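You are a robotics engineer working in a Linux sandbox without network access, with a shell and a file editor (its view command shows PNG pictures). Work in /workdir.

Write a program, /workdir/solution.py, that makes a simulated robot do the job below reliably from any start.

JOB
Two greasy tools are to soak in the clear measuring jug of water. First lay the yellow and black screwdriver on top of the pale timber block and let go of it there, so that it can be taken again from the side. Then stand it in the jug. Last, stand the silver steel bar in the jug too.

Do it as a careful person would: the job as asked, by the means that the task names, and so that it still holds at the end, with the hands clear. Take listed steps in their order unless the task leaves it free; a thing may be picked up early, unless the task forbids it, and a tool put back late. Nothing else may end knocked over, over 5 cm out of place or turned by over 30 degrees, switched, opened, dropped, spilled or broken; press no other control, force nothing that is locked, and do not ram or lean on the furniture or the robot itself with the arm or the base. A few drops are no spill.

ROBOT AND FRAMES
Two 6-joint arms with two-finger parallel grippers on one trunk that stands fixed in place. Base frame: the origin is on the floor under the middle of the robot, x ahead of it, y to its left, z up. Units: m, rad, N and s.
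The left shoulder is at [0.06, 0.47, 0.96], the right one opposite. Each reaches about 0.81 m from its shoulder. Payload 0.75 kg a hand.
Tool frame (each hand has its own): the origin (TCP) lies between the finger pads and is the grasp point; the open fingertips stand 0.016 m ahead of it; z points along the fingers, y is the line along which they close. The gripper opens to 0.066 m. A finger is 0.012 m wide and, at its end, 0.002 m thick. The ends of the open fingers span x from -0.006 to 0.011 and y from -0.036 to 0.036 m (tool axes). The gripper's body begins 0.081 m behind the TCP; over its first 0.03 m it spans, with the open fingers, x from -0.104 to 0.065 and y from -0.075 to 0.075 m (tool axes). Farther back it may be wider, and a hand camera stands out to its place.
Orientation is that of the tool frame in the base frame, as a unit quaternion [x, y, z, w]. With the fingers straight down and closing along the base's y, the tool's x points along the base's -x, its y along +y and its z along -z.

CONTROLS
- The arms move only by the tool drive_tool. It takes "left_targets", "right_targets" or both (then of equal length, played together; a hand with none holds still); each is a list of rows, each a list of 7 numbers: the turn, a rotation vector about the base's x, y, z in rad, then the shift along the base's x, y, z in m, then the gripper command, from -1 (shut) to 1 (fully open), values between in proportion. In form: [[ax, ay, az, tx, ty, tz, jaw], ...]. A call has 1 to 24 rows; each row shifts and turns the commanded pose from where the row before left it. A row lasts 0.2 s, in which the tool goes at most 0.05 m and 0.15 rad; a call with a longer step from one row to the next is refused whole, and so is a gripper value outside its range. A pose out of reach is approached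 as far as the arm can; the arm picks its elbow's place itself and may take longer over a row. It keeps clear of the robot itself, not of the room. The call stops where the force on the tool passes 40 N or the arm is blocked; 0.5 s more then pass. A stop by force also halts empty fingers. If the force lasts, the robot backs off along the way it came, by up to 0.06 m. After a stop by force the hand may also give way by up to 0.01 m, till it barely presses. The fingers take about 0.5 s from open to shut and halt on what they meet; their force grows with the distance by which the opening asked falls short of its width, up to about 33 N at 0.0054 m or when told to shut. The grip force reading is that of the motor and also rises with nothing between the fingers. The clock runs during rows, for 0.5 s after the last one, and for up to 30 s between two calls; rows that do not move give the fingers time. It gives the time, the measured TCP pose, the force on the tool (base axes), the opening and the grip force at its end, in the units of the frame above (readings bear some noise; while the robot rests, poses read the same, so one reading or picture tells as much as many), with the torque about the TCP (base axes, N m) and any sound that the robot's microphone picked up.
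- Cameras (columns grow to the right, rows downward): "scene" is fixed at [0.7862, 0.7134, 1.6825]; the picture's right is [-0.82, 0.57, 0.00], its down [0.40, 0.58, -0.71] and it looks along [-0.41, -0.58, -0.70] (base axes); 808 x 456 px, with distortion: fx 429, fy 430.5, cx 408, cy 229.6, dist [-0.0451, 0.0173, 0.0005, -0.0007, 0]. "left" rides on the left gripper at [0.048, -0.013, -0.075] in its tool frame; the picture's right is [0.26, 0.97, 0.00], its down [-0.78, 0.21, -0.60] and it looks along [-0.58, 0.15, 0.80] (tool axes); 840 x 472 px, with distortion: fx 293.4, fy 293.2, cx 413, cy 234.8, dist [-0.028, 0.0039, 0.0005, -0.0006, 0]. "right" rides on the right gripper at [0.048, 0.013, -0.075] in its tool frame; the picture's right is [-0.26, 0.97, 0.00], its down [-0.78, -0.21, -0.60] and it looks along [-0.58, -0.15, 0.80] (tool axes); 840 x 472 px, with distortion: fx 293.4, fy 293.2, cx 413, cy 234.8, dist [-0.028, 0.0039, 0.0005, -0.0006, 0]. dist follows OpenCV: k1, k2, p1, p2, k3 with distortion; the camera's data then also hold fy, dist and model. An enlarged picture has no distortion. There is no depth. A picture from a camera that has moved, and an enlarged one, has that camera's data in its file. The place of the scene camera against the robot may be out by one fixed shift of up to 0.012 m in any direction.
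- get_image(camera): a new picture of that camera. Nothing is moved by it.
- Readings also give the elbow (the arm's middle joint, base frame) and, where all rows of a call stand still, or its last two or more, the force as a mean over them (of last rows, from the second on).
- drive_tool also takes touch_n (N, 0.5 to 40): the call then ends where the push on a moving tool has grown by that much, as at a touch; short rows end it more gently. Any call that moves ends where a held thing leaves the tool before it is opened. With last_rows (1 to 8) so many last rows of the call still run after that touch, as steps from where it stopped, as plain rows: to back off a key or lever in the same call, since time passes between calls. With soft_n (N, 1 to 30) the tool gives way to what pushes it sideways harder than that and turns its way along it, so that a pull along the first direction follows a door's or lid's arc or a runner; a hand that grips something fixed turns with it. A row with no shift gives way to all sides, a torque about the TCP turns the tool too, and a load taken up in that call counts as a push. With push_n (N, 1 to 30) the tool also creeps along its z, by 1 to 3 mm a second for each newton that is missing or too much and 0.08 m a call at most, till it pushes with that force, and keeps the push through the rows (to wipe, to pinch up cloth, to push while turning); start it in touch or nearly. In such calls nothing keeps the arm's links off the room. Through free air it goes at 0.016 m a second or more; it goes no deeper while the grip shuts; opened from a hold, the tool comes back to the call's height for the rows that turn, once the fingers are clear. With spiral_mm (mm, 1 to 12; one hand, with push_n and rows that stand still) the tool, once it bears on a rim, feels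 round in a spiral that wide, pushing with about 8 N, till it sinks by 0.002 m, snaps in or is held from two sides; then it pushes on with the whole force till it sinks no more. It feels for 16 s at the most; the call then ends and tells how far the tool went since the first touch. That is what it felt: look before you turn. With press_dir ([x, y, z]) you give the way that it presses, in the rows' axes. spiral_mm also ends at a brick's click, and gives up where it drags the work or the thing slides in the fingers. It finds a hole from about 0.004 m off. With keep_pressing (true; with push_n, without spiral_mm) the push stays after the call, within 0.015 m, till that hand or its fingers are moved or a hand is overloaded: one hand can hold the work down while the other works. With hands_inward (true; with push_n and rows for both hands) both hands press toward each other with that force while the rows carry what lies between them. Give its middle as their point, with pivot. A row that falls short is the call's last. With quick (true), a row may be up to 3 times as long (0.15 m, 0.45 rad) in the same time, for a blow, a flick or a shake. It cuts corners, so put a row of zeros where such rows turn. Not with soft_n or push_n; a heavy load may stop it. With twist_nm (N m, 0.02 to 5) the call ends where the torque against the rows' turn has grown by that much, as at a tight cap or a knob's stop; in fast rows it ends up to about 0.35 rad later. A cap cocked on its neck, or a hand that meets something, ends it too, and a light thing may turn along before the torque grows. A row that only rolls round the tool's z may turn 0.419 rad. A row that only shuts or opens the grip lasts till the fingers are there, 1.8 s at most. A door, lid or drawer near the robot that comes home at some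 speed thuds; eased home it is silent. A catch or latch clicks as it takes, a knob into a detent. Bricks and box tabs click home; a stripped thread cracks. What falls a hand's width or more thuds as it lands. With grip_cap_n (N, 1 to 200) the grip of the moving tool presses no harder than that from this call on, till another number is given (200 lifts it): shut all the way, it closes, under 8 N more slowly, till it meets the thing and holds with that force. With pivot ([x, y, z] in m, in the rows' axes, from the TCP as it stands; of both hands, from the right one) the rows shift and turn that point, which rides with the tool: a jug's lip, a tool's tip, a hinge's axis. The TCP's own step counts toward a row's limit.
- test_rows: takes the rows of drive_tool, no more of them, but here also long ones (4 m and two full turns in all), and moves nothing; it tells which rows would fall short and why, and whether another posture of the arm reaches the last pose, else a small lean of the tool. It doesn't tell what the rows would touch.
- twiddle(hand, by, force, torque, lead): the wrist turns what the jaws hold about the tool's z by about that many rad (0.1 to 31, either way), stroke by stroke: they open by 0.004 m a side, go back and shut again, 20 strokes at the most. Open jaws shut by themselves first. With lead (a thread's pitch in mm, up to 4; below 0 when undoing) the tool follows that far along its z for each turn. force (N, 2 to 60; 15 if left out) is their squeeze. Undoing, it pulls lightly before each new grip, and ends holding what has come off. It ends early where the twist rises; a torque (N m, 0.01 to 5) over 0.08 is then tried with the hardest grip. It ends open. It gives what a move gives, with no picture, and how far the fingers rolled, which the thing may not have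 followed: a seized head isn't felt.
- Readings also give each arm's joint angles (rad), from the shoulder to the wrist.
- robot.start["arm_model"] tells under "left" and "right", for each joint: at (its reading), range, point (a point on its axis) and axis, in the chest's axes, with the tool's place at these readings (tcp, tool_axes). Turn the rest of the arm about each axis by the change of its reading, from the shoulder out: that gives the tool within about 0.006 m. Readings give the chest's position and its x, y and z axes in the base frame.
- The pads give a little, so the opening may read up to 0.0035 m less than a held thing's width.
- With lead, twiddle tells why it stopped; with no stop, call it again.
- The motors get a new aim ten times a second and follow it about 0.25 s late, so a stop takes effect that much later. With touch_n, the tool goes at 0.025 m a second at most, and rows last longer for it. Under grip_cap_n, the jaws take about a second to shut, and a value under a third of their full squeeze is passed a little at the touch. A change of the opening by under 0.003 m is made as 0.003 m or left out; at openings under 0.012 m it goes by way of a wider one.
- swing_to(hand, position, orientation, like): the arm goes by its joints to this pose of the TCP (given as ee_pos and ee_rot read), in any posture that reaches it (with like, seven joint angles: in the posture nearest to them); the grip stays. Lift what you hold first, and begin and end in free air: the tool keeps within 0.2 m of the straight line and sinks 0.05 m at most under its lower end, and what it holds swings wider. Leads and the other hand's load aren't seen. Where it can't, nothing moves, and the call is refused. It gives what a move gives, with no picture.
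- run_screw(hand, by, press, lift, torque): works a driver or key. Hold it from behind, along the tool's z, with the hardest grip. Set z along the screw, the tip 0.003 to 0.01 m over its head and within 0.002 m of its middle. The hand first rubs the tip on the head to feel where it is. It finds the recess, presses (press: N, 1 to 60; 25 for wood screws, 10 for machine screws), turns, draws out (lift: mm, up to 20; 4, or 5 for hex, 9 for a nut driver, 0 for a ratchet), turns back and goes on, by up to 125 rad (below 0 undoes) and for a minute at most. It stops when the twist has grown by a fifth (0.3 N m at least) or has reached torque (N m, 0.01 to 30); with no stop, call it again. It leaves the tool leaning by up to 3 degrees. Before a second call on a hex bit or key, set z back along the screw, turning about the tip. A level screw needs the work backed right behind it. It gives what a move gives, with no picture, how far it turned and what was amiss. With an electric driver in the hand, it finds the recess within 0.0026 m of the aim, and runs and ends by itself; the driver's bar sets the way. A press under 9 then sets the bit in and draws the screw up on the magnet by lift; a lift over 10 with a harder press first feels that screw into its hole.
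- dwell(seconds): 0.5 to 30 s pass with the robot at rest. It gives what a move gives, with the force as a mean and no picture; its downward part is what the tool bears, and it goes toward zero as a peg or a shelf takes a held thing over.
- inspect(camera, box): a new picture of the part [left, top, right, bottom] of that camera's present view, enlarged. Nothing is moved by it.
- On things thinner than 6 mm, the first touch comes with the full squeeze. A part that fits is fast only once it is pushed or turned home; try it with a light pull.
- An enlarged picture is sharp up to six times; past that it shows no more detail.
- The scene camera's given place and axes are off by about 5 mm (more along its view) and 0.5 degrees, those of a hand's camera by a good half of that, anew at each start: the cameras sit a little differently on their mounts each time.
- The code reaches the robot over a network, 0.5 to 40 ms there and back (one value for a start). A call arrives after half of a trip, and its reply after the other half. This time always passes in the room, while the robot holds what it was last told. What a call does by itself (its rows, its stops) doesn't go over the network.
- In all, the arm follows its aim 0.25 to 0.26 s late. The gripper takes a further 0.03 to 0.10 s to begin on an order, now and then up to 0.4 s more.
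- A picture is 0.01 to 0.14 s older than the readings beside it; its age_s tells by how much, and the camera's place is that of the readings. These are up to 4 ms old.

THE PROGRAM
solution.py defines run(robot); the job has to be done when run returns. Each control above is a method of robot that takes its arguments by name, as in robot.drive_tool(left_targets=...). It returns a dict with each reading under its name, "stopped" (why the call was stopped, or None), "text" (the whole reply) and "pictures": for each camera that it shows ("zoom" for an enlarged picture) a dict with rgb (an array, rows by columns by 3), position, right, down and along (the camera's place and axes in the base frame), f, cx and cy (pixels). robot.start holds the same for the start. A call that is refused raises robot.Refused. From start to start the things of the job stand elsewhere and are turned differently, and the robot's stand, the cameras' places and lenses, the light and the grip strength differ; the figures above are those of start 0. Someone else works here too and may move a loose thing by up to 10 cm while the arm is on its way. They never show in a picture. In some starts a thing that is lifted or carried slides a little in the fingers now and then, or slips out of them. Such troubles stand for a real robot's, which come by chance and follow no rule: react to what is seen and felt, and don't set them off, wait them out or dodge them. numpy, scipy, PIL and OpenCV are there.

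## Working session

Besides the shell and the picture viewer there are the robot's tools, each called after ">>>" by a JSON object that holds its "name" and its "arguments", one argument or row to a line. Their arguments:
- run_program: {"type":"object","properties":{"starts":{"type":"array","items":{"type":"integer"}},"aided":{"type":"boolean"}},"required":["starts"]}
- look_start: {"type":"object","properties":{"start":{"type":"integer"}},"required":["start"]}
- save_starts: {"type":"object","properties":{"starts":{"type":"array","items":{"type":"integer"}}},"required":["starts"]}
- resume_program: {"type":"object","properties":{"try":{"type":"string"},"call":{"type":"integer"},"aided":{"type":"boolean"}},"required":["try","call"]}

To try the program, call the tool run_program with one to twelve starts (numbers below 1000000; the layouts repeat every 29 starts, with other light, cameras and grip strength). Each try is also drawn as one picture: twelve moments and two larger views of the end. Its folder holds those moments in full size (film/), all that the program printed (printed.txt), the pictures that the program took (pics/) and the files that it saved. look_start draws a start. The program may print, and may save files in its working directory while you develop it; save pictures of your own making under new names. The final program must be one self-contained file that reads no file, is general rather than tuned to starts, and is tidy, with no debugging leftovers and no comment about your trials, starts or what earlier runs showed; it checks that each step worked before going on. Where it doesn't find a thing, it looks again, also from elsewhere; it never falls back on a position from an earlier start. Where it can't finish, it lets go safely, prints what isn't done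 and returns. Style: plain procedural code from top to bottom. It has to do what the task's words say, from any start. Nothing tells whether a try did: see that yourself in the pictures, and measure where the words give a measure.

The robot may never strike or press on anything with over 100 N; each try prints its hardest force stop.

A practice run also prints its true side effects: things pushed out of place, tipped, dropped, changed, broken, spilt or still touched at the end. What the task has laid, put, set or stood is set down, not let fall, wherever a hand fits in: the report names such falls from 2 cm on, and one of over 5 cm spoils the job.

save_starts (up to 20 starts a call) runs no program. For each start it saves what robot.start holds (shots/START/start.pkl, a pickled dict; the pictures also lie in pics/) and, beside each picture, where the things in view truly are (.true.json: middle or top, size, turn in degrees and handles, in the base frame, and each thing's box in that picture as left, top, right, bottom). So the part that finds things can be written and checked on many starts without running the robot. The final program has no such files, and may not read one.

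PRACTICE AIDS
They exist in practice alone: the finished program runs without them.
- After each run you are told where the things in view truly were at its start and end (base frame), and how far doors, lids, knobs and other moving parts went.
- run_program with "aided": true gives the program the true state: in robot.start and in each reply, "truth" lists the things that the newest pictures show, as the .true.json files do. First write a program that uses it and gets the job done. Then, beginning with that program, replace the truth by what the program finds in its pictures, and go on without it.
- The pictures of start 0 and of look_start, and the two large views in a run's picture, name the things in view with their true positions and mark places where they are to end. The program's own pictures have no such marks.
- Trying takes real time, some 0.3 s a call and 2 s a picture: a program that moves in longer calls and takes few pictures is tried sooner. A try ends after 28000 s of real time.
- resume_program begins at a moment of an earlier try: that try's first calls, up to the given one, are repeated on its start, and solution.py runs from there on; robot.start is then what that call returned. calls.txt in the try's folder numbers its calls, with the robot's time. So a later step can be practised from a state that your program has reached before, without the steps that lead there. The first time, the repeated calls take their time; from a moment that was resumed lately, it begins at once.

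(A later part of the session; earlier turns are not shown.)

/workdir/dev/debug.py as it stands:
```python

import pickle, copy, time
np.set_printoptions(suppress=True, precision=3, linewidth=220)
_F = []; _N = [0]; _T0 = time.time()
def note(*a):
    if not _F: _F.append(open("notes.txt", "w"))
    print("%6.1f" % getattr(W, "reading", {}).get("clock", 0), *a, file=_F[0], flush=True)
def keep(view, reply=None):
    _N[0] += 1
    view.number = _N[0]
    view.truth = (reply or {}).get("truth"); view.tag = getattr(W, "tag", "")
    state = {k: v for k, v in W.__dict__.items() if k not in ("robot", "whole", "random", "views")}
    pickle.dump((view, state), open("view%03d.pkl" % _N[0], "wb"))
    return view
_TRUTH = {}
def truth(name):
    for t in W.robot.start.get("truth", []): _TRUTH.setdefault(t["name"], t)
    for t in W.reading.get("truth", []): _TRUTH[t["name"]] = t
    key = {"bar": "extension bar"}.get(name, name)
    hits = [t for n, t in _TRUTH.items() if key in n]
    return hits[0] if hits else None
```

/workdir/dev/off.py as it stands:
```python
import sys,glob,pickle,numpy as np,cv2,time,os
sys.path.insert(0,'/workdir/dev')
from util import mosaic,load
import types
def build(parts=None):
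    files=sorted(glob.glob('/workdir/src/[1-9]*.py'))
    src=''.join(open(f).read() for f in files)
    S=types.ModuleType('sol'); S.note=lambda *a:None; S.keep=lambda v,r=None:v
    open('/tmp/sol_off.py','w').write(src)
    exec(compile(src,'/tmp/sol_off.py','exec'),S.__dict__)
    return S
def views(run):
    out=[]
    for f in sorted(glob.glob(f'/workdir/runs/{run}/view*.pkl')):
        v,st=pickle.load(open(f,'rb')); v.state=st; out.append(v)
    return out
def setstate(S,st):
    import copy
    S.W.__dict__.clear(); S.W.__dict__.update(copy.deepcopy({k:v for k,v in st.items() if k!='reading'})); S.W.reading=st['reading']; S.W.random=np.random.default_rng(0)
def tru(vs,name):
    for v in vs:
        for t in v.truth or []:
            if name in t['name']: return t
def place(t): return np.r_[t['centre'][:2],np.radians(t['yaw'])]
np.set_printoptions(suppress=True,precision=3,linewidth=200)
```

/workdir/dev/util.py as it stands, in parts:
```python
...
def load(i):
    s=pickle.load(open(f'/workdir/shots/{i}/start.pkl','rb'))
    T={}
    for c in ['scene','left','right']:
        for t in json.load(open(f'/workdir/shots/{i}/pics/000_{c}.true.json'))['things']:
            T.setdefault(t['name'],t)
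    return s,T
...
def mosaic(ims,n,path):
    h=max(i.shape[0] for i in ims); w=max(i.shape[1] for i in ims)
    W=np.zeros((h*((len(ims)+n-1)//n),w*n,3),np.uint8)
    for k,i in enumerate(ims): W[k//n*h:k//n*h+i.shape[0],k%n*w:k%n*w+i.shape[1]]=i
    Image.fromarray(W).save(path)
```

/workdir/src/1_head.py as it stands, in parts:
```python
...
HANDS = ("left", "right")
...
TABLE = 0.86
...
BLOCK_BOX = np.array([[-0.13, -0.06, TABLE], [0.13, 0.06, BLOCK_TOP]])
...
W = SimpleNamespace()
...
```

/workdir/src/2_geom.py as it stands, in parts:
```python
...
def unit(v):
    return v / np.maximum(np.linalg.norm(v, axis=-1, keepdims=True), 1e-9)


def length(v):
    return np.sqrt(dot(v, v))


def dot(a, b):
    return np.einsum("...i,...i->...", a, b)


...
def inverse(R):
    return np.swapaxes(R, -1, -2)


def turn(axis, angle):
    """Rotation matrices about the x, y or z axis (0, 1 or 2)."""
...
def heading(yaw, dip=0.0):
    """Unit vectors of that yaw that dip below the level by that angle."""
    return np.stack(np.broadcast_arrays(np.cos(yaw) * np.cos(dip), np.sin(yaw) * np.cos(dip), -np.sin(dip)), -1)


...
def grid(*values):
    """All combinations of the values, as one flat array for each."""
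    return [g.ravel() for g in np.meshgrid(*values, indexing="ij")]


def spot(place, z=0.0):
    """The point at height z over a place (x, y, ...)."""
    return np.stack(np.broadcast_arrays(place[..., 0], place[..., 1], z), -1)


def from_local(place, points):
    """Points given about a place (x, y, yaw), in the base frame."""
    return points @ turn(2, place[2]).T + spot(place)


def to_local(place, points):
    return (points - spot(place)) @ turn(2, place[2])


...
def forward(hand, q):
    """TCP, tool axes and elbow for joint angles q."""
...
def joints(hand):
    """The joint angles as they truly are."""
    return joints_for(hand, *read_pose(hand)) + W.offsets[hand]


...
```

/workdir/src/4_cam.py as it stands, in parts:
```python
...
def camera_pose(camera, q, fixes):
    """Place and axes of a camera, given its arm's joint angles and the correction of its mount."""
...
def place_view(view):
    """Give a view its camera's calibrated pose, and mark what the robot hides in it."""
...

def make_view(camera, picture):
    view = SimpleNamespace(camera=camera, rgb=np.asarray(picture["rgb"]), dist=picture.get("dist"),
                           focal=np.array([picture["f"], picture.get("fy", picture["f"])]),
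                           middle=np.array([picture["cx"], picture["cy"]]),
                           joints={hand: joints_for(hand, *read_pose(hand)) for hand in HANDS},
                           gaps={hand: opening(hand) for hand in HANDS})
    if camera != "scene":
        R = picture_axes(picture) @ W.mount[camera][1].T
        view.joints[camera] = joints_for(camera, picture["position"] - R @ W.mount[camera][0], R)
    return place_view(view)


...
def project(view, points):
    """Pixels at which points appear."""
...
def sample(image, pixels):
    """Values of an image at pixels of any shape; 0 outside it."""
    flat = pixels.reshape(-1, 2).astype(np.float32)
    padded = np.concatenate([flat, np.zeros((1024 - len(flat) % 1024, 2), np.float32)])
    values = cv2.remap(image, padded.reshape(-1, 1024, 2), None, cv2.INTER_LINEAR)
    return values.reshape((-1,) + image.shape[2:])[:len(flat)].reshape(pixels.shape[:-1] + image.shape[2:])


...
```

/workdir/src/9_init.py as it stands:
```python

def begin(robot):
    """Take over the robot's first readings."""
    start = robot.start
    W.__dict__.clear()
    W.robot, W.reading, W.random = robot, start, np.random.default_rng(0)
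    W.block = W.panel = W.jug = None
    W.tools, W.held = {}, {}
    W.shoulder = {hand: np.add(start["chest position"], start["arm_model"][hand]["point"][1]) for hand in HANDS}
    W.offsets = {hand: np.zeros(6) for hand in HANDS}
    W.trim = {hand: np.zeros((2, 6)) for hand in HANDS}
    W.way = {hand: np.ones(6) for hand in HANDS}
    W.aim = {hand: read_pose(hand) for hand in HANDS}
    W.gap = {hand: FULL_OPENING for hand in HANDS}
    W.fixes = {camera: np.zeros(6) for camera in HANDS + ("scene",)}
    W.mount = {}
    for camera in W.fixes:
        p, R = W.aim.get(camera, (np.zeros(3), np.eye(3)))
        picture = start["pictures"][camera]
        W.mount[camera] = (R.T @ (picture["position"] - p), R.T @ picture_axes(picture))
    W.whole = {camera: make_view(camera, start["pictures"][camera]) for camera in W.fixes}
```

```bash
cd /workdir && cat dev/tips.py | head -40; python3 - <<'E'
s=open('/workdir/src/4_cam.py').read()
s=s.replace('''def make_view(camera, picture):''','''def ramp(values, zero, one):
    return np.clip((values - zero) / (one - zero), 0, 1)


def tints(rgb):
    """Red against green and green against blue, whatever the brightness."""
    return -np.diff(np.log(rgb.astype(np.float32) + 10), axis=-1)


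def colour_cast(rgb):
    """The tints that grey things have in a camera's pictures."""
    tint = tints(rgb)[(rgb.min(-1) > 50) & (rgb.max(-1) < 245)]
    return np.median(tint[tint.sum(1) < np.percentile(tint.sum(1), 25) + 0.2], 0)


def add_colours(view):
    """Give a view maps, from 0 to 1, of the colours that things are told by."""
    view.light = view.rgb.astype(np.float32) / 255
    red, green = np.moveaxis(cv2.GaussianBlur(tints(view.rgb), (0, 0), 0.8) - W.cast[view.camera], -1, 0)
    view.wood = ramp(red + green, 0.1, 0.25) * ramp(green, 0.55, 0.4) * ramp(red, 0.5, 0.35) * ramp(red, -0.08, 0.0)
    return view


def make_view(camera, picture):''')
s=s.replace("    return place_view(view)\n","    return add_colours(place_view(view))\n")
open('/workdir/src/4_cam.py','w').write(s)
s=open('/workdir/src/9_init.py').read()
s=s.replace("    W.mount = {}\n","    W.mount, W.cast = {}, {}\n")
s=s.replace("    W.whole =","        W.cast[camera] = colour_cast(np.asarray(picture[\"rgb\"]))\n    W.whole =")
open('/workdir/src/9_init.py','w').write(s)
s=open('/workdir/dev/debug.py').read()
s=s.replace("    pickle.dump((view, state)","    slim = SimpleNamespace(**{k: v for k, v in view.__dict__.items() if k == 'rgb' or not (isinstance(v, np.ndarray) and v.size > 10000)})\n    pickle.dump((slim, state)")
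open('/workdir/dev/debug.py','w').write(s)
E
cat > src/5_block.py <<'E'


# ---------------------------------------------------------------- fitting models to pictures


def best_of(score, candidates, count=1):
    """The candidates that score highest."""
    scores = np.concatenate([score(part) for part in np.array_split(candidates, len(candidates) // 1500 + 1)])
    return candidates[np.argsort(-scores)[:count]]


def refine(score, guess, spread, rounds=8):
    """Improve a guess by random trials in a shrinking neighbourhood."""
    for k in range(rounds):
        trials = guess + W.random.normal(size=(150, len(guess))) * spread * 0.7 ** k
        guess = best_of(score, np.r_[[guess], trials])[0]
    return guess


def probe(view, image, points):
    """An image's values where points appear, and whether they are in plain sight."""
    pixels = project(view, points)
    return sample(image, pixels), sample(view.free, pixels) > 0.99


def placed(places, points):
    """Points given about each of many places (x, y, yaw), in the base frame."""
    return points @ inverse(turn(2, places[..., 2])) + spot(places)[..., None, :]


# ---------------------------------------------------------------- the block, and calibration on it


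def block_outline(view, places, count):
    """Points on the block's edges, the edges' directions, outward normals and whether they are on its outline."""
    middle, half = BLOCK_BOX.mean(0), np.ptp(BLOCK_BOX, axis=0) / 2
    axis, first, second, along = grid(range(3), (-1, 1), (-1, 1), np.linspace(-1, 1, 2 * count + 1)[1::2])
    sides = np.eye(3)[(axis + 1) % 3] * first[:, None], np.eye(3)[(axis + 2) % 3] * second[:, None]
    points = placed(places, middle + half * (sides[0] + sides[1] + np.eye(3)[axis] * along[:, None]))
    edges, *sides = (v @ inverse(turn(2, places[..., 2])) for v in (np.eye(3)[axis], *sides))
    sight = points - view.place
    normals = unit(np.cross(edges, sight))
    normals *= np.sign(dot(normals, sides[0] + sides[1]))[..., None]
    return points, edges, normals, dot(sides[0], sight) * dot(sides[1], sight) < 0


def block_score(view, places, width):
    """The share of the block's outline that has wood just inside it and none just outside."""
    points, _, normals, on_outline = block_outline(view, places, 4)
    inside, seen = probe(view, view.wood, points - width * normals)
    outside, _ = probe(view, view.wood, points + width * normals)
    return ((inside - outside) * (seen & on_outline)).sum(-1) / on_outline.sum(-1)


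def spot_block(view):
    """The block's rough place in a view, or None."""
    x, y = grid(np.arange(0.1, 0.7, 0.01), np.arange(-0.4, 0.55, 0.01))
    wooden = probe(view, view.wood, np.c_[x, y, 0 * x + TABLE + 0.06][:, None] + 0.02 * heading(np.arange(6)))[0].mean(1) > 0.6
    if not wooden.any():
        return None
    k, yaw = grid(np.flatnonzero(wooden), np.arange(0, np.pi, 0.15))
    place = best_of(lambda places: block_score(view, places, 0.012), np.c_[x[k], y[k], yaw])[0]
    place = refine(lambda places: block_score(view, places, 0.004), place, [0.006, 0.006, 0.06], 5)
    return place if block_score(view, place, 0.012) > 0.4 else None


def block_edges(view, place, reach):
    """Look for the block's outline within reach of where it is expected.

    Gives points on the edges and the edges' directions, about the block, and the rays that they were seen along.
    """
    points, edges, normals, on_outline = block_outline(view, place, 14)
    offsets = np.linspace(-1, 1, 61) * (reach + 0.003)
    across = points[:, None] + offsets[:, None] * normals[:, None]
    wood, seen = probe(view, view.wood, across)
    change = length(np.gradient(cv2.blur(probe(view, view.light, across)[0], (5, 1)), axis=1))
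    step = cv2.filter2D(wood, -1, np.sign(-np.arange(-14.0, 15))[None] / 14, borderType=cv2.BORDER_REPLICATE)
    strength = np.maximum(step, 0) * change * cv2.erode(seen.astype(np.uint8), np.ones((1, 15), np.uint8))
    peak = strength.argmax(1)
    rows = np.arange(len(peak))
    good = on_outline & (seen.mean(1) > 0.7) & (step[rows, peak] > 0.25) & (np.abs(offsets[peak]) < reach)
    rays = unit(across[rows, peak] - view.place) @ view.axes
    return to_local(place, points[good]), edges[good] @ turn(2, place[2]), rays[good]


def edge_errors(camera_place, camera_axes, place, found):
    """The angles by which rays miss the block's edges."""
    points, edges, rays = found
    planes = unit(np.cross(edges @ turn(2, place[2]).T, from_local(place, points) - camera_place))
    return dot(planes, rays @ camera_axes.T)


def fit_block(views, place):
    """The block's exact place in calibrated views."""
    for reach in (0.012, 0.004):
        found = [block_edges(view, place, reach) for view in views]
        place = least_squares(
            lambda x: np.concatenate([x - place] + [edge_errors(v.place, v.axes, x, f) / 0.002 for v, f in zip(views, found)]),
            place, loss="soft_l1").x
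    return place


def set_calibration(values):
    W.block, W.fixes["scene"] = values[:3], values[3:9]
    for hand, part in zip(HANDS, values[9:].reshape(2, 2, 6)):
        W.offsets[hand], W.fixes[hand] = part


def calibration_errors(values, views, found):
    """For each view, how far the block's edges are from where these values put them, in units of their scatter."""
    set_calibration(values)
    errors = []
    for view, edges in zip(views, found):
        q = view.joints[view.camera] + W.offsets[view.camera] if view.camera in HANDS else None
        scatter = 0.005 if view.camera in HANDS else 0.001
        errors.append(edge_errors(*camera_pose(view.camera, q, W.fixes[view.camera]), W.block, edges) / scatter)
    return errors


def fit_calibration(views):
    """Fit the joints' offsets, the cameras' mounts and the block's place to views of the block.

    Tells whether all views agree on them.
    """
    mount = np.repeat([0.002, 0.004], 3)
    likely = np.r_[1, 1, 1, 0.008, 0.008, 0.008, 0.008, 0.008, 0.008, np.tile(np.r_[np.radians([1.5, 1, 1, 3, 1.5, 3]), mount], 2)]
    values = first = np.r_[W.block, np.zeros(30)]
    for reach in (0.04, 0.02, 0.008, 0.004, 0.003):
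        set_calibration(values)
        found = [block_edges(place_view(view), W.block, reach) for view in views]
        values = least_squares(
            lambda x: np.r_[np.arcsinh(2 * np.concatenate(calibration_errors(x, views, found))) / 2, (x - first) / likely],
            values, x_scale=0.01, max_nfev=12).x
    errors = calibration_errors(values, views, found)
    W.errors = errors  # DEBUG
    for view in views:
        place_view(view)
    return all((np.abs(error) < 1).sum() >= 12 for error in errors)
E
cat >> dev/off.py <<'E'
def prep(S,run):
    vs=views(run); setstate(S,vs[0].state)
    if not hasattr(S.W,'cast'): S.W.cast={v.camera:S.colour_cast(v.rgb) for v in vs[:3]}
    for v in vs: S.add_colours(S.place_view(v))
    return vs
def dots(im,px,col,sc=1,r=1):
    for p in px.reshape(-1,2):
        if np.abs(p).max()<5000: cv2.circle(im,(int(round((p[0]+.5)*sc-.5)),int(round((p[1]+.5)*sc-.5))),r,col,-1)
E
cat > dev/t_cal.py <<'E'
from off import *
S=build(); W=S.W
for run in sorted(glob.glob('/workdir/runs/01[01]_*')):
    run=os.path.basename(run); vs=prep(S,run); T=place(tru(vs,'timber'))
    t=time.time(); b=S.spot_block([v for v in vs if v.tag=='parked'][0]); t1=time.time()-t
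    d=lambda b:np.r_[(b-T)[:2]*1000,np.degrees((b[2]-T[2]+np.pi/2)%np.pi-np.pi/2)]
    W.block=b; cv=[v for v in vs if v.tag in('calib','timber')]
    t=time.time(); ok=S.fit_calibration(cv)
    print(run,d(b),'%.1f %.1f'%(t1,time.time()-t),ok,d(W.block),[(len(e),round(float(np.median(np.abs(e))),2)) for e in W.errors])
    for h in S.HANDS: print('   ',h,np.degrees(W.offsets[h]).round(1),(W.fixes[h]*1000).round(1))
    print('    scene',(W.fixes['scene']*1000).round(1))
    pickle.dump((W.offsets,W.fixes,W.block),open(f'/workdir/runs/{run}/cal.pk','wb'))
E
cd dev && python3 t_cal.py
```

```text
from util import *
np.set_printoptions(suppress=True,precision=1,linewidth=160)
def ray(c,uv):
    K=np.array([[c['f'],0,c['cx']],[0,c.get('fy',c['f']),c['cy']],[0,0,1]])
    x,y=cv2.undistortPoints(np.array([[uv]],float),K,np.array(c['dist']))[0,0]
    return c['along']+x*c['right']+y*c['down']
for h in('left','right'):
    out=[];M=[]
    for i in range(40):
        s,T=load(i); c=dict(s['pictures'][h]); R=np.array(s['arm_model'][h]['tool_axes']).T
        c['position']=R.T@(c['position']-s[h+'_ee_pos'])
        for k in('right','down','along'): c[k]=R.T@c[k]
        M.append(np.r_[c['position'],c['right'],c['down'],c['along']])
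        g=cv2.GaussianBlur(c['rgb'].max(2),(0,0),.7); o=[]
        for sg in(-1,1):
            p=project(c,[.008,sg*.034,.016]); b=project(c,[.010,sg*.040,.0]); d=(p-b)/np.linalg.norm(p-b)
            u,v=np.round(p).astype(int); w=g[v-35:v+36,u-35:u+36]
            t,m=cv2.threshold(w,0,1,cv2.THRESH_BINARY_INV+cv2.THRESH_OTSU)
            n,l,st,_=cv2.connectedComponentsWithStats(m); k=1+st[1:,4].argmax(); yy,xx=np.nonzero(l==k); e=xx*d[0]+yy*d[1]; j=e>e.max()-.7
            uv=np.array([xx[j].mean()+u-35,yy[j].mean()+v-35])
            if np.abs(uv-p).max()>28: break
            r=ray(c,uv); o.append((c['position']+r*(.016-c['position'][2])/r[2])[:2]*1000)
        if len(o)==2: out.append(np.r_[o[0],o[1],o[1][1]-o[0][1]])
    print(h,len(out),np.median(out,0),np.mean(out,0),np.std(out,0)); print(np.mean(M,0)*1000)
010_start0 [ 8.049 -1.528  0.738] 0.2 2.3 True [ 0.331 -2.704  0.564] [(77, 0.2), (63, 0.18), (46, 0.15), (57, 0.17), (44, 0.19), (77, 0.12), (66, 0.11), (58, 0.15), (71, 0.14)]
    left [ 1.4 -0.6 -0.3 -3.9  0.9 -1.7] [-0.   0.3  0.5  2.6 -0.1 -0.2]
    right [ 0.4 -0.3  0.2 -1.7  0.3 -1.1] [ 2.2 -0.2 -2.5 -0.6  1.6  0. ]
    scene [-5.2  1.4  5.9  3.1  2.9  3.1]
010_start1 [-3.451 -8.189  0.223] 0.2 2.7 True [-9.075  1.699  0.266] [(55, 0.18), (53, 0.19), (54, 0.16), (56, 0.22), (47, 0.16), (75, 0.1), (63, 0.11), (59, 0.15), (68, 0.12)]
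    left [-1.5  0.1  0.2  3.5  1.6 -1.5] [-0.7  1.1 -0.3 -1.1 -2.3 -0.3]
    right [ 1.  -0.5  0.3 -1.2  0.9 -1.9] [-1.   0.7 -1.5 -1.6  2.  -0.4]
    scene [-5.8  4.2  0.1  3.1  0.4 -1.4]
010_start10 [-10.974   6.184   0.104] 0.2 2.5 True [ 5.633 -9.078 -0.441] [(71, 0.14), (53, 0.14), (60, 0.14), (49, 0.22), (72, 0.11), (78, 0.11), (47, 0.11), (60, 0.13), (64, 0.14)]
    left [-0.  -0.5  0.1 -3.9 -3.5 -1.3] [ 1.7 -1.9 -3.9  2.8  1.8  0.1]
    right [ 0.2 -0.5  0.9 -3.7 -0.5 -4.5] [ 2.   1.1 -2.4 -0.4  1.8 -0.6]
    scene [  5.4  -8.    2.8  -5.1  -1.  -12.2]
010_start13 [ 8.824  5.971 -0.473] 0.2 2.4 True [-9.522  3.618  0.404] [(75, 0.15), (81, 0.12), (70, 0.14), (58, 0.13), (38, 0.15), (73, 0.15), (66, 0.1), (65, 0.12), (64, 0.11)]
    left [-1.2 -0.4  0.7  4.2  2.6  3.3] [ 0.4  1.  -1.4 -2.4  1.3  0.1]
    right [-0.2 -0.4  0.3  1.8  2.   0.5] [ 1.1  0.1 -2.8  1.  -1.4  0.1]
    scene [ 0.   0.1  9.6 -2.   6.4  1.6]
010_start2 [3.011 6.202 0.288] 0.2 2.5 True [-0.456 -1.416  0.416] [(81, 0.14), (61, 0.09), (59, 0.12), (62, 0.16), (75, 0.19), (48, 0.11), (46, 0.14), (48, 0.13), (47, 0.14)]
    left [ 0.6 -0.1  0.2 -1.7 -0.  -0.9] [ 0.2 -0.5 -4.3  1.3  0.5 -0. ]
    right [-1.3 -0.1  0.2  2.6  1.2 -0.3] [ 1.9 -1.4  0.4  1.2  4.4  0.3]
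    scene [ 4.3 -5.4  6.6 -4.4  3.  -0. ]
010_start3 [-0.216 -4.711 -1.743] 0.2 2.3 True [ 5.072 -4.443 -0.328] [(64, 0.16), (52, 0.22), (62, 0.3), (67, 0.22), (60, 0.2), (81, 0.1), (64, 0.12), (54, 0.23), (73, 0.15)]
    left [-1.2 -0.5  0.6  2.1 -2.8  0.5] [ 5.5 -2.9 -3.9  3.7  7.1  0.3]
    right [ 0.6 -0.2 -0.1 -2.6 -0.9  0.8] [-0.6 -0.8  0.7 -0.3  0.1  0.2]
    scene [ 7.7 -5.6 12.1 -1.6  1.3 -4.4]
010_start6 [ -8.192 -14.773  -1.068] 0.2 2.2 True [-3.033 -0.43  -0.177] [(65, 0.18), (73, 0.11), (51, 0.07), (49, 0.13), (65, 0.12), (58, 0.1), (64, 0.14), (59, 0.15), (49, 0.13)]
    left [-0.4 -0.2  0.2  0.5 -0.1  0.4] [-2.3 -1.2 -0.1  1.3 -3.2  0.4]
    right [-0.8 -0.3  0.3  2.1  0.7 -0.8] [-0.8 -1.  -1.4  0.5 -1.   0.1]
    scene [-5.  10.6 13.2  7.4 -4.5  3.8]
010_start7 [ -0.835 -10.099  -0.592] 0.2 2.8 True [-2.384 -2.875 -0.531] [(67, 0.16), (59, 0.15), (51, 0.06), (42, 0.18), (72, 0.26), (50, 0.14), (53, 0.16), (53, 0.16), (46, 0.18)]
    left [-1.2 -0.3  0.1  1.4 -0.4 -0.2] [ 1.4 -2.9 -3.8  3.7  0.4  0.5]
    right [-0.9  0.8 -0.9  1.7  1.9 -1.4] [-5.5  0.4  3.  -0.6 -4.5 -0.5]
    scene [ 2.8  0.5  3.4  3.3  1.2 -2.5]
```

```bash
cd /workdir/dev && cat > t_cal2.py <<'E'
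from off import *
from scipy.optimize import least_squares
from scipy.spatial.transform import Rotation as Ro
S=build(); W=S.W
for run in ['010_start1','010_start10','010_start3']:
    vs=prep(S,run); t=tru(vs,'timber'); T=place(t); print(t)
    W.offsets,W.fixes,W.block=pickle.load(open(f'/workdir/runs/{run}/cal.pk','rb'))
    T[2]=W.block[2]+(T[2]-W.block[2]+np.pi/2)%np.pi-np.pi/2
    cv=[S.place_view(v) for v in vs if v.tag in('calib','timber')]
    found=[S.block_edges(v,W.block,.003) for v in cv]
    x0=np.r_[W.block,W.fixes['scene'],W.offsets['left'],W.fixes['left'],W.offsets['right'],W.fixes['right']]
    mount = np.repeat([0.002, 0.004], 3)
    for sb in (1,.0004):
        likely = np.r_[sb, sb, max(sb,.005), [0.008]*6, np.tile(np.r_[np.radians([1.5, 1, 1, 3, 1.5, 3]), mount], 2)]
        first=np.r_[T,np.zeros(30)]
        r=least_squares(lambda x: np.r_[np.arcsinh(2*np.concatenate(S.calibration_errors(x,cv,found)))/2,(x-first)/likely],x0,x_scale=.01)
        C=np.linalg.inv(r.jac.T@r.jac); E=S.calibration_errors(r.x,cv,found)
        print(run,'cost %.1f'%(2*r.cost),(r.x[:2]-T[:2])*1000,'sd',np.sqrt(np.diag(C))[:2]*1000,[round(float(np.median(np.abs(e))),2) for e in E])
        for h in S.HANDS: print('   ',h,np.degrees(W.offsets[h]).round(1),(W.fixes[h]*1000).round(1))
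ims=[]
for v,f,e in zip(cv,found,E):
    S.place_view(v); im=cv2.resize(v.rgb,None,fx=2,fy=2,interpolation=cv2.INTER_CUBIC)
    p=S.project(v,S.from_local(W.block,f[0])); dots(im,p,(255,0,0),2); dots(im,S.project(v,v.place+f[2]@v.axes.T),(0,255,0),2)
    c=np.clip((p.mean(0)*2).astype(int),[300,230],[im.shape[1]-300,im.shape[0]-230]); ims.append(im[c[1]-230:c[1]+230,c[0]-300:c[0]+300])
mosaic(ims[1:7],3,'/workdir/pics/a.png')
E
python3 t_cal2.py
```

```text
{'name': 'small pale timber block', 'centre': [0.34, 0.08, 0.92], 'size': [0.26, 0.12, 0.12], 'yaw': -90.0, 'tilt': 0, 'foot_top_z': [0.86, 0.98]}
010_start1 cost 39.6 [-8.958  1.671] sd [1.772 1.164] [0.17, 0.21, 0.14, 0.22, 0.21, 0.11, 0.16, 0.18, 0.13]
    left [-1.5  0.1  0.2  3.5  1.5 -1.5] [-0.7  1.1 -0.3 -1.1 -2.4 -0.3]
    right [ 1.  -0.5  0.3 -1.2  0.9 -1.9] [-1.   0.7 -1.6 -1.6  2.  -0.4]
010_start1 cost 74.2 [-0.418  0.421] sd [0.392 0.378] [0.13, 0.38, 0.26, 0.53, 0.3, 0.13, 0.13, 0.23, 0.13]
    left [-0.9  0.6 -0.1  3.7  1.1 -0.6] [-0.5  2.1  1.1 -3.  -5.3 -0.4]
    right [ 0.1 -0.3  0.2 -1.1  0.6 -2.5] [-0.9  0.3 -1.1 -1.7  1.9 -0.4]
{'name': 'small pale timber block', 'centre': [0.338, 0.052, 0.92], 'size': [0.26, 0.12, 0.12], 'yaw': 95.0, 'tilt': 0, 'foot_top_z': [0.86, 0.98]}
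010_start10 cost 49.6 [ 5.815 -9.15 ] sd [1.804 1.252] [0.19, 0.13, 0.14, 0.22, 0.13, 0.11, 0.09, 0.11, 0.13]
    left [ 0.  -0.5  0.2 -3.9 -3.5 -1.3] [ 1.8 -1.8 -3.8  2.8  1.7  0.1]
    right [ 0.2 -0.5  0.9 -3.7 -0.5 -4.5] [ 2.1  1.1 -2.3 -0.4  1.8 -0.6]
010_start10 cost 115.5 [ 0.311 -0.701] sd [0.393 0.386] [0.16, 0.14, 0.29, 0.28, 0.27, 0.25, 0.15, 0.2, 0.11]
    left [-0.  -0.5  0.5 -3.9 -2.9 -1.7] [  3.1  -3.4 -10.4   3.9   2.9   0.3]
    right [ 0.8 -0.1  0.5 -3.3 -0.8 -4.4] [ 0.8  1.3 -0.7 -1.3  3.5 -0.7]
{'name': 'small pale timber block', 'centre': [0.373, 0.068, 0.92], 'size': [0.26, 0.12, 0.12], 'yaw': 68.0, 'tilt': 0, 'foot_top_z': [0.86, 0.98]}
010_start3 cost 68.5 [ 5.119 -4.512] sd [1.717 1.246] [0.19, 0.24, 0.3, 0.21, 0.2, 0.1, 0.11, 0.25, 0.13]
    left [-1.2 -0.5  0.5  2.1 -2.8  0.6] [ 5.5 -3.  -3.9  3.7  7.   0.3]
    right [ 0.6 -0.2 -0.1 -2.6 -0.9  0.8] [-0.5 -0.8  0.7 -0.3  0.1  0.2]
010_start3 cost 94.7 [ 0.32  -0.519] sd [0.39  0.378] [0.15, 0.25, 0.67, 0.23, 0.18, 0.09, 0.13, 0.24, 0.14]
    left [-1.6  0.   0.   2.4 -1.8 -0.4] [ 6.3 -3.5 -8.2  5.7  5.8  0.3]
    right [ 1.2 -0.1 -0.2 -2.6 -0.9  0.9] [-0.8 -0.7  1.  -0.5  0.3  0.2]
```

View /workdir/pics/a.png

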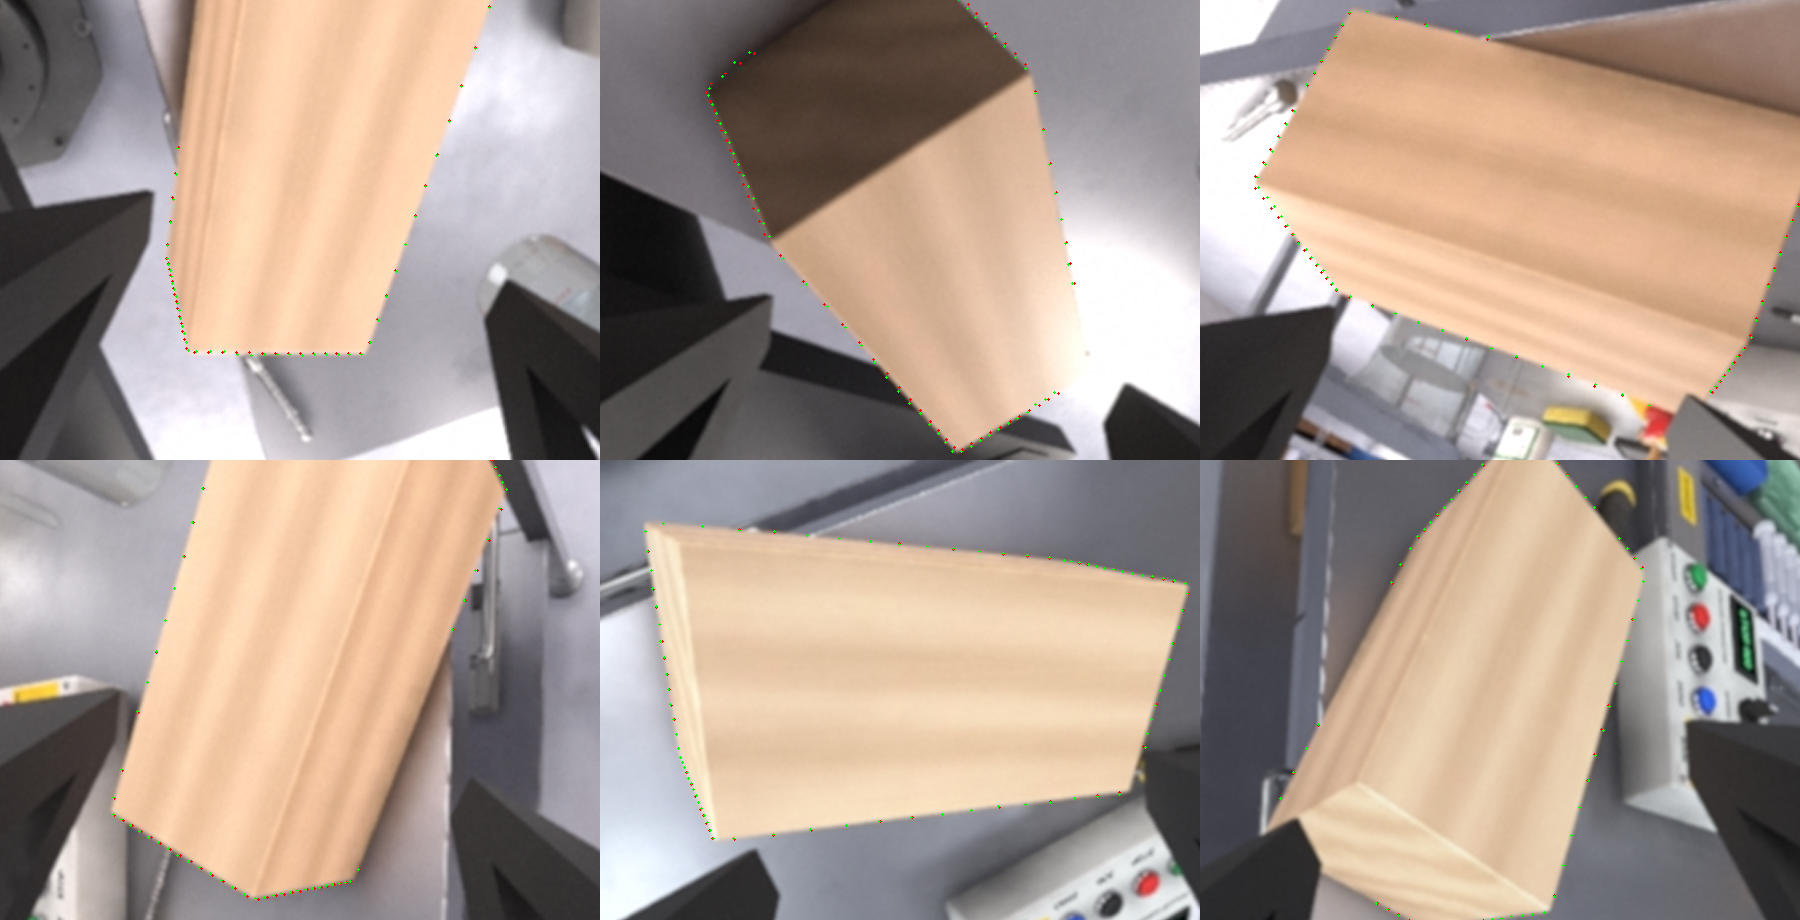

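```bash
cd /workdir/dev && cat > t_cal3.py <<'E'
from off import *
from scipy.optimize import least_squares
from scipy.spatial.transform import Rotation as Ro
S=build(); W=S.W
D=[]
for run in sorted(glob.glob('/workdir/runs/010_*')):
    run=os.path.basename(run)
    vs=prep(S,run); t=tru(vs,'timber'); T=place(t)
    W.offsets,W.fixes,W.block=pickle.load(open(f'/workdir/runs/{run}/cal.pk','rb'))
    T[2]=W.block[2]+(T[2]-W.block[2]+np.pi/2)%np.pi-np.pi/2
    for h in S.HANDS:
        cv=[S.place_view(v) for v in vs if v.camera==h]
        F=[(v.joints[h],S.block_edges(v,W.block,.008),v.state['way'][h],v.tag) for v in cv]
        D.append((run,h,T,W.mount[h],W.shoulder[h],[f for f in F if len(f[1][0])>30],W.offsets[h]))
pickle.dump(D,open('/tmp/D.pk','wb'))
E
python3 t_cal3.py; cat > t_cal4.py <<'E'
from off import *
from scipy.optimize import least_squares
from scipy.spatial.transform import Rotation as Ro
S=build(); W=S.W
D=pickle.load(open('/tmp/D.pk','rb'))
P=dict(off=np.radians([2,1.5,1.5,4,3,4]),mt=[.003]*3,mr=[.005]*3,yaw=[.005],sh=[.01]*3,tilt=[.01]*2,link=[.005]*2,foc=[.02],pp=[.02]*2,scale=[.02]*6,back=[.01]*6,sag=[.05]*3,bias=[.002],k1=[.03])
def model(d,use):
    run,h,T,mount,sh,F,o0=d; W.shoulder={h:sh}
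    keys=['off','mt','mr','yaw']+use; sig=np.concatenate([P[k] for k in keys])
    def un(x):
        g={k:np.zeros(len(P[k])) for k in P}; i=0
        for k in keys: g[k]=x[i:i+len(P[k])]; i+=len(P[k])
        return g
    def res(x):
        g=un(x); E=[]
        for q0,f,way,tag in F:
            p,R,e=S.forward(h,q0); w=p-.1997*R[:,2]; c=p-.1*R[:,2]; hd=S.heading(q0[0])
            q=q0+g['off']+g['scale']*(q0-[0,0,1.5,0,1.5,0])+g['back']*way; q[[1,2,4]]+=g['sag']*[(c-sh)@hd,(c-e)@hd,3*(c-w)@hd]
            p,R,e=S.forward(h,q); w=p-.1997*R[:,2]
            p=p+g['link'][0]*S.unit(e-sh)+g['link'][1]*S.unit(w-e)
            B=Ro.from_rotvec([*g['tilt'],0]).as_matrix(); p=sh+B@(p-sh)+g['sh']; R=B@R
            pl=p+R@(mount[0]+g['mt']); ax=R@Ro.from_rotvec(g['mr']).as_matrix()@mount[1]
            r=f[2]/f[2][:,2:]; r[:,:2]=r[:,:2]*(1+g['foc']+g['k1']*(r[:,:2]**2).sum(1,keepdims=True))+g['pp']
            pts=f[0]+g['bias']*np.sign(f[0]-[0,0,.92])
            E.append(S.edge_errors(pl,ax,T+[0,0,g['yaw'][0]],(pts,f[1],S.unit(r)))/.002)
        return np.r_[np.arcsinh(np.concatenate(E)),x/sig]
    x0=np.zeros(len(sig)); x0[:6]=o0
    r=least_squares(res,x0,x_scale=.01,max_nfev=15); return 2*r.cost,un(r.x),len(r.fun)
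if __name__=='__main__':
  print([len(d[5]) for d in D])
  for use in ([],['sh'],['tilt'],['link'],['foc'],['pp'],['scale'],['back'],['sag'],['bias'],['foc','pp','k1'],['sh','tilt','link']):
    c=[model(d,use)[0] for d in D]; print(use,int(sum(c)),np.round(c).astype(int))
E
python3 t_cal4.py
```

```text
[8, 7, 9, 7, 7, 6, 7, 7, 8, 5, 6, 7, 7, 5, 7, 7]
[] 4637 [317 183 683 267 861 192 367 146 261 153 359 130 155 194 207 161]
['sh'] 2920 [227 167 348 184 239  99 188 108 207 151 214 117 150 188 194 139]
['tilt'] 4317 [242 164 629 243 843 191 351 122 253 142 354 103 154 191 193 145]
['link'] 3590 [270 179 340 193 659 125 207 110 260 153 302 128 125 189 199 153]
['foc'] 4542 [303 180 683 260 834 187 367 146 259 152 356 117 150 193 207 150]
['pp'] 4532 [314 177 682 244 853 173 366 140 252 148 356 128 143 189 207 157]
['scale'] 2749 [203 154 279 185 254  98 201 118 179 137 204 116 126 184 181 133]
['back'] 3480 [213 159 501 195 550 161 204 130 179 144 272 117 135 191 194 133]
['sag'] 3540 [222 178 409 216 542 129 265 121 243 143 289 125 141 191 190 137]
['bias'] 4285 [310 183 666 265 682 167 367 141 212 148 329 125 132 194 202 161]
['foc', 'pp', 'k1'] 4388 [297 174 661 241 820 167 358 133 248 147 348 112 142 189 206 147]
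['sh', 'tilt', 'link'] 2504 [135 144 276 172 196  86 175  98 186 139 203  93 118 182 177 123]
```

```bash
cd /workdir/dev && cat > t_cal5.py <<'E'
from t_cal4 import *
for use in (['bias','sh'],['bias','scale'],['bias','scale','sag'],['bias','scale','back'],['bias','scale','sh'],['bias','scale','link'],['bias','back','sag'],['bias','back','sag','link'],['bias','scale','sag','back','sh','link','tilt']):
    M=[model(d,use) for d in D]; c=[m[0] for m in M]; print(use,int(sum(c)),np.round(c).astype(int))
    for k in ['off','mt']+use:
        A=np.array([m[1][k] for m in M])*1000; print('    ',k,'mean',A.mean(0).round(1),'sd',A.std(0).round(1))
    if use==['bias','scale']:
        for m,d in zip(M,D): print(d[0],d[1],np.degrees(m[1]['off']).round(1),(m[1]['scale']*1000).round(0),m[2])
E
time python3 t_cal5.py
```

```text
['bias', 'sh'] 2732 [227 162 277 181 224  98 172 102 183 146 213 115 116 188 190 139]
     off mean [-2.7 -1.8  2.9  1.1  3.6 -8.4] sd [13.2  5.2  6.5 45.9 28.1 26.1]
     mt mean [-0.2 -0.3 -1.1] sd [3.2 1.8 3.4]
     bias mean [-0.2] sd [0.2]
     sh mean [1.3 1.6 0.7] sd [5.8 3.2 2.3]
['bias', 'scale'] 2684 [201 146 275 183 253  97 200 117 175 131 201 115 115 181 162 133]
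     off mean [ 1.2  1.1 -1.7  1.   4.1 -9.2] sd [18.6 13.2  9.9 45.7 23.8 25.9]
     mt mean [-0.2 -0.3 -1.6] sd [3.  1.7 3.3]
     bias mean [-0.2] sd [0.3]
     scale mean [-1.2 -3.  -1.4  1.  -1.1 -0.7] sd [ 8.5 11.9  7.   6.5  6.7  1.1]
010_start0 left [ 1.8 -0.3 -0.4 -3.9  1.2 -1.6] [ 4.  5.  3. -0.  6. -2.] 438
010_start0 right [ 1.   0.2 -0.2 -1.7 -0.  -0.9] [-7. -7. -6. -6. -6. -1.] 441
010_start1 left [-1.1  0.9 -0.4  3.5  1.1 -0.9] [ -7. -10.   3.  14.   5.  -0.] 463
010_start1 right [ 0.6  0.5 -0.5 -1.3  0.9 -2.1] [-7. -4.  2.  3.  4.  1.] 440
010_start10 left [ 1.3 -2.1  1.4 -3.7 -2.4 -1.2] [25. 34. 10. -6. -0. -3.] 430
010_start10 right [ 1.5  0.8 -0.5 -3.8 -0.5 -3.7] [ -4. -15.  -6.   2.  -8.   1.] 405
010_start13 left [-0.8  1.2 -1.   4.1  2.8  3.5] [-6. -4.  9.  7.  9. -0.] 385
010_start13 right [-1.2  0.4 -0.4  1.8  2.1  0.6] [-0. -3.  1.  4.  2.  0.] 452
010_start2 left [ 0.9  0.   0.3 -1.8 -0.1 -0.6] [ 1.  2.  3.  4.  6. -0.] 442
010_start2 right [-1.3  0.1 -0.1  2.5  1.   0.1] [ 1. -5. -5. 12. -7.  0.] 264
010_start3 left [-1.1 -0.8  0.8  2.3 -2.1 -0. ] [ 9.  4. -2. -3. -2. -2.] 351
010_start3 right [ 1.1 -0.6  0.1 -2.4 -1.1  0.1] [-0.  0. -2. -5. -3.  1.] 452
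010_start6 left [-0.3 -0.   0.2  0.5 -0.4  0.5] [-4. -5. -2.  2.  0. -1.] 371
010_start6 right [-0.   0.1  0.   2.   0.2 -0.8] [-14. -23. -20.  -9. -18.  -2.] 322
010_start7 left [-0.9 -0.  -0.1  1.3 -0.3  0. ] [-4. -3. -3. -8. -1. -2.] 368
010_start7 right [-0.6  0.6 -0.8  1.5  1.5 -1.3] [ -4. -14.  -8.   4.  -6.  -1.] 370
['bias', 'scale', 'sag'] 2601 [180 144 275 182 247  95 197 106 174 131 195 113 112 180 161 109]
     off mean [ 1.6 -2.1 -5.4  0.9  4.2 -9.5] sd [18.5 14.7 10.3 45.6 22.9 26.1]
     mt mean [-0.2 -0.4 -1.3] sd [3.1 1.8 3.2]
     bias mean [-0.3] sd [0.2]
     scale mean [-1.5 -4.1 -1.7  1.  -1.3 -0.7] sd [ 8.8 12.1  8.   6.3  9.   1.1]
     sag mean [ 8.1 12.4 -2.2] sd [11.4 25.3 25.3]
['bias', 'scale', 'back'] 2429 [189 138 266 170 218  86 142  95 163 128 192  86 110 177 160 110]
     off mean [ 1.4  1.9 -3.1  1.7  5.2 -9.5] sd [19.3 12.8  8.2 46.6 20.4 26.1]
     mt mean [-0.1 -0.2 -1.2] sd [3.  1.7 3.4]
     bias mean [-0.3] sd [0.2]
     scale mean [-2.4 -1.3  0.2  1.1 -1.2 -0.9] sd [ 9.4 14.9  7.5  8.5  6.1  1.8]
     back mean [ 0.1 -0.5 -1.  -0.6 -0.3  0.1] sd [1.2 1.5 1.6 2.5 1.1 2.1]
['bias', 'scale', 'sh'] 2429 [171 140 255 167 179  86 159  97 172 130 195 106 112 177 161 124]
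     off mean [-1.1 -1.5  2.1  0.7  3.9 -9.5] sd [14.   5.6  6.6 45.6 27.7 26.3]
     mt mean [-0.1 -0.4 -0.6] sd [3.  1.7 3.8]
     bias mean [-0.3] sd [0.2]
     scale mean [-0.6 -1.3 -1.9 -1.9 -2.2 -0.6] sd [4.3 6.8 5.5 5.5 6.5 1.3]
     sh mean [1.6 0.6 1.2] sd [5.9 2.3 2.8]
['bias', 'scale', 'link'] 2502 [155 144 260 172 218  87 179 103 174 130 198 114 111 177 161 120]
     off mean [ 1.1 -2.3  2.2  0.6  4.7 -9.6] sd [17.5  7.2  7.4 46.  24.9 25.6]
     mt mean [-0.1 -0.5 -1.7] sd [3.1 1.6 3.2]
     bias mean [-0.3] sd [0.3]
     scale mean [-1.2  3.9  1.   2.1 -0.8 -0.7] sd [ 6.7 10.1  7.3  5.4  6.1  1.1]
     link mean [-0.9  1.6] sd [2.3 3. ]
['bias', 'back', 'sag'] 2798 [190 150 350 188 308 100 165 109 174 132 242 109 111 182 167 120]
     off mean [ -2.7   3.2 -12.3   1.5   6.4  -9.8] sd [17.4 19.  25.1 45.5 29.8 26.7]
     mt mean [-0.4 -0.4 -1.7] sd [3.  2.  3.7]
     bias mean [-0.2] sd [0.4]
     back mean [-0.3 -0.4 -0.3 -0.5  0.1 -0.3] sd [1.1 1.4 2.6 1.5 1.6 1.4]
     sag mean [-1.1 27.7 -9.2] sd [26.8 36.1 28.7]
['bias', 'back', 'sag', 'link'] 2532 [168 146 281 163 235  82 153 100 174 132 223 104 107 179 166 119]
     off mean [-1.9 -5.  -4.1  0.4  5.1 -9.1] sd [17.3 11.9 14.9 46.6 28.8 25.4]
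     mt mean [-0.1 -0.5 -1.2] sd [3.  1.8 3.8]
     bias mean [-0.2] sd [0.5]
     back mean [-0.1 -0.7 -0.5 -0.3 -0.1 -0.8] sd [0.9 1.4 2.  1.3 1.4 1.4]
     sag mean [ 9.4 18.7 -6.3] sd [19.6 40.7 29.5]
     link mean [0.2 0.7] sd [2.7 3.2]
['bias', 'scale', 'sag', 'back', 'sh', 'link', 'tilt'] 2099 [108 129 226 145 151  75 127  80 146 128 185  77 104 170 153  95]
     off mean [-0.1 -2.9 -0.1  1.2  3.6 -7.9] sd [16.5  9.1  5.9 45.8 24.6 25.9]
     mt mean [ 0.2 -0.2 -0.4] sd [2.9 1.5 2.2]
     bias mean [-0.3] sd [0.2]
     scale mean [-2.   1.6  1.7  0.7 -1.5 -0.3] sd [5.  6.5 5.9 6.5 6.5 1.1]
     sag mean [6.4 4.7 1.3] sd [14.  15.6 18.8]
     back mean [ 0.1 -0.3 -0.5 -0.4  0.1 -0.5] sd [1.2 1.6 1.5 1.5 1.  1.7]
     sh mean [0.9 1.4 2.3] sd [5.5 2.8 3.5]
     link mean [-1.   0.1] sd [1.5 1.6]
     tilt mean [-0.6  1.7] sd [4.7 3.9]
real	1m36.215s
user	2m35.248s
sys	0m0.098s
```

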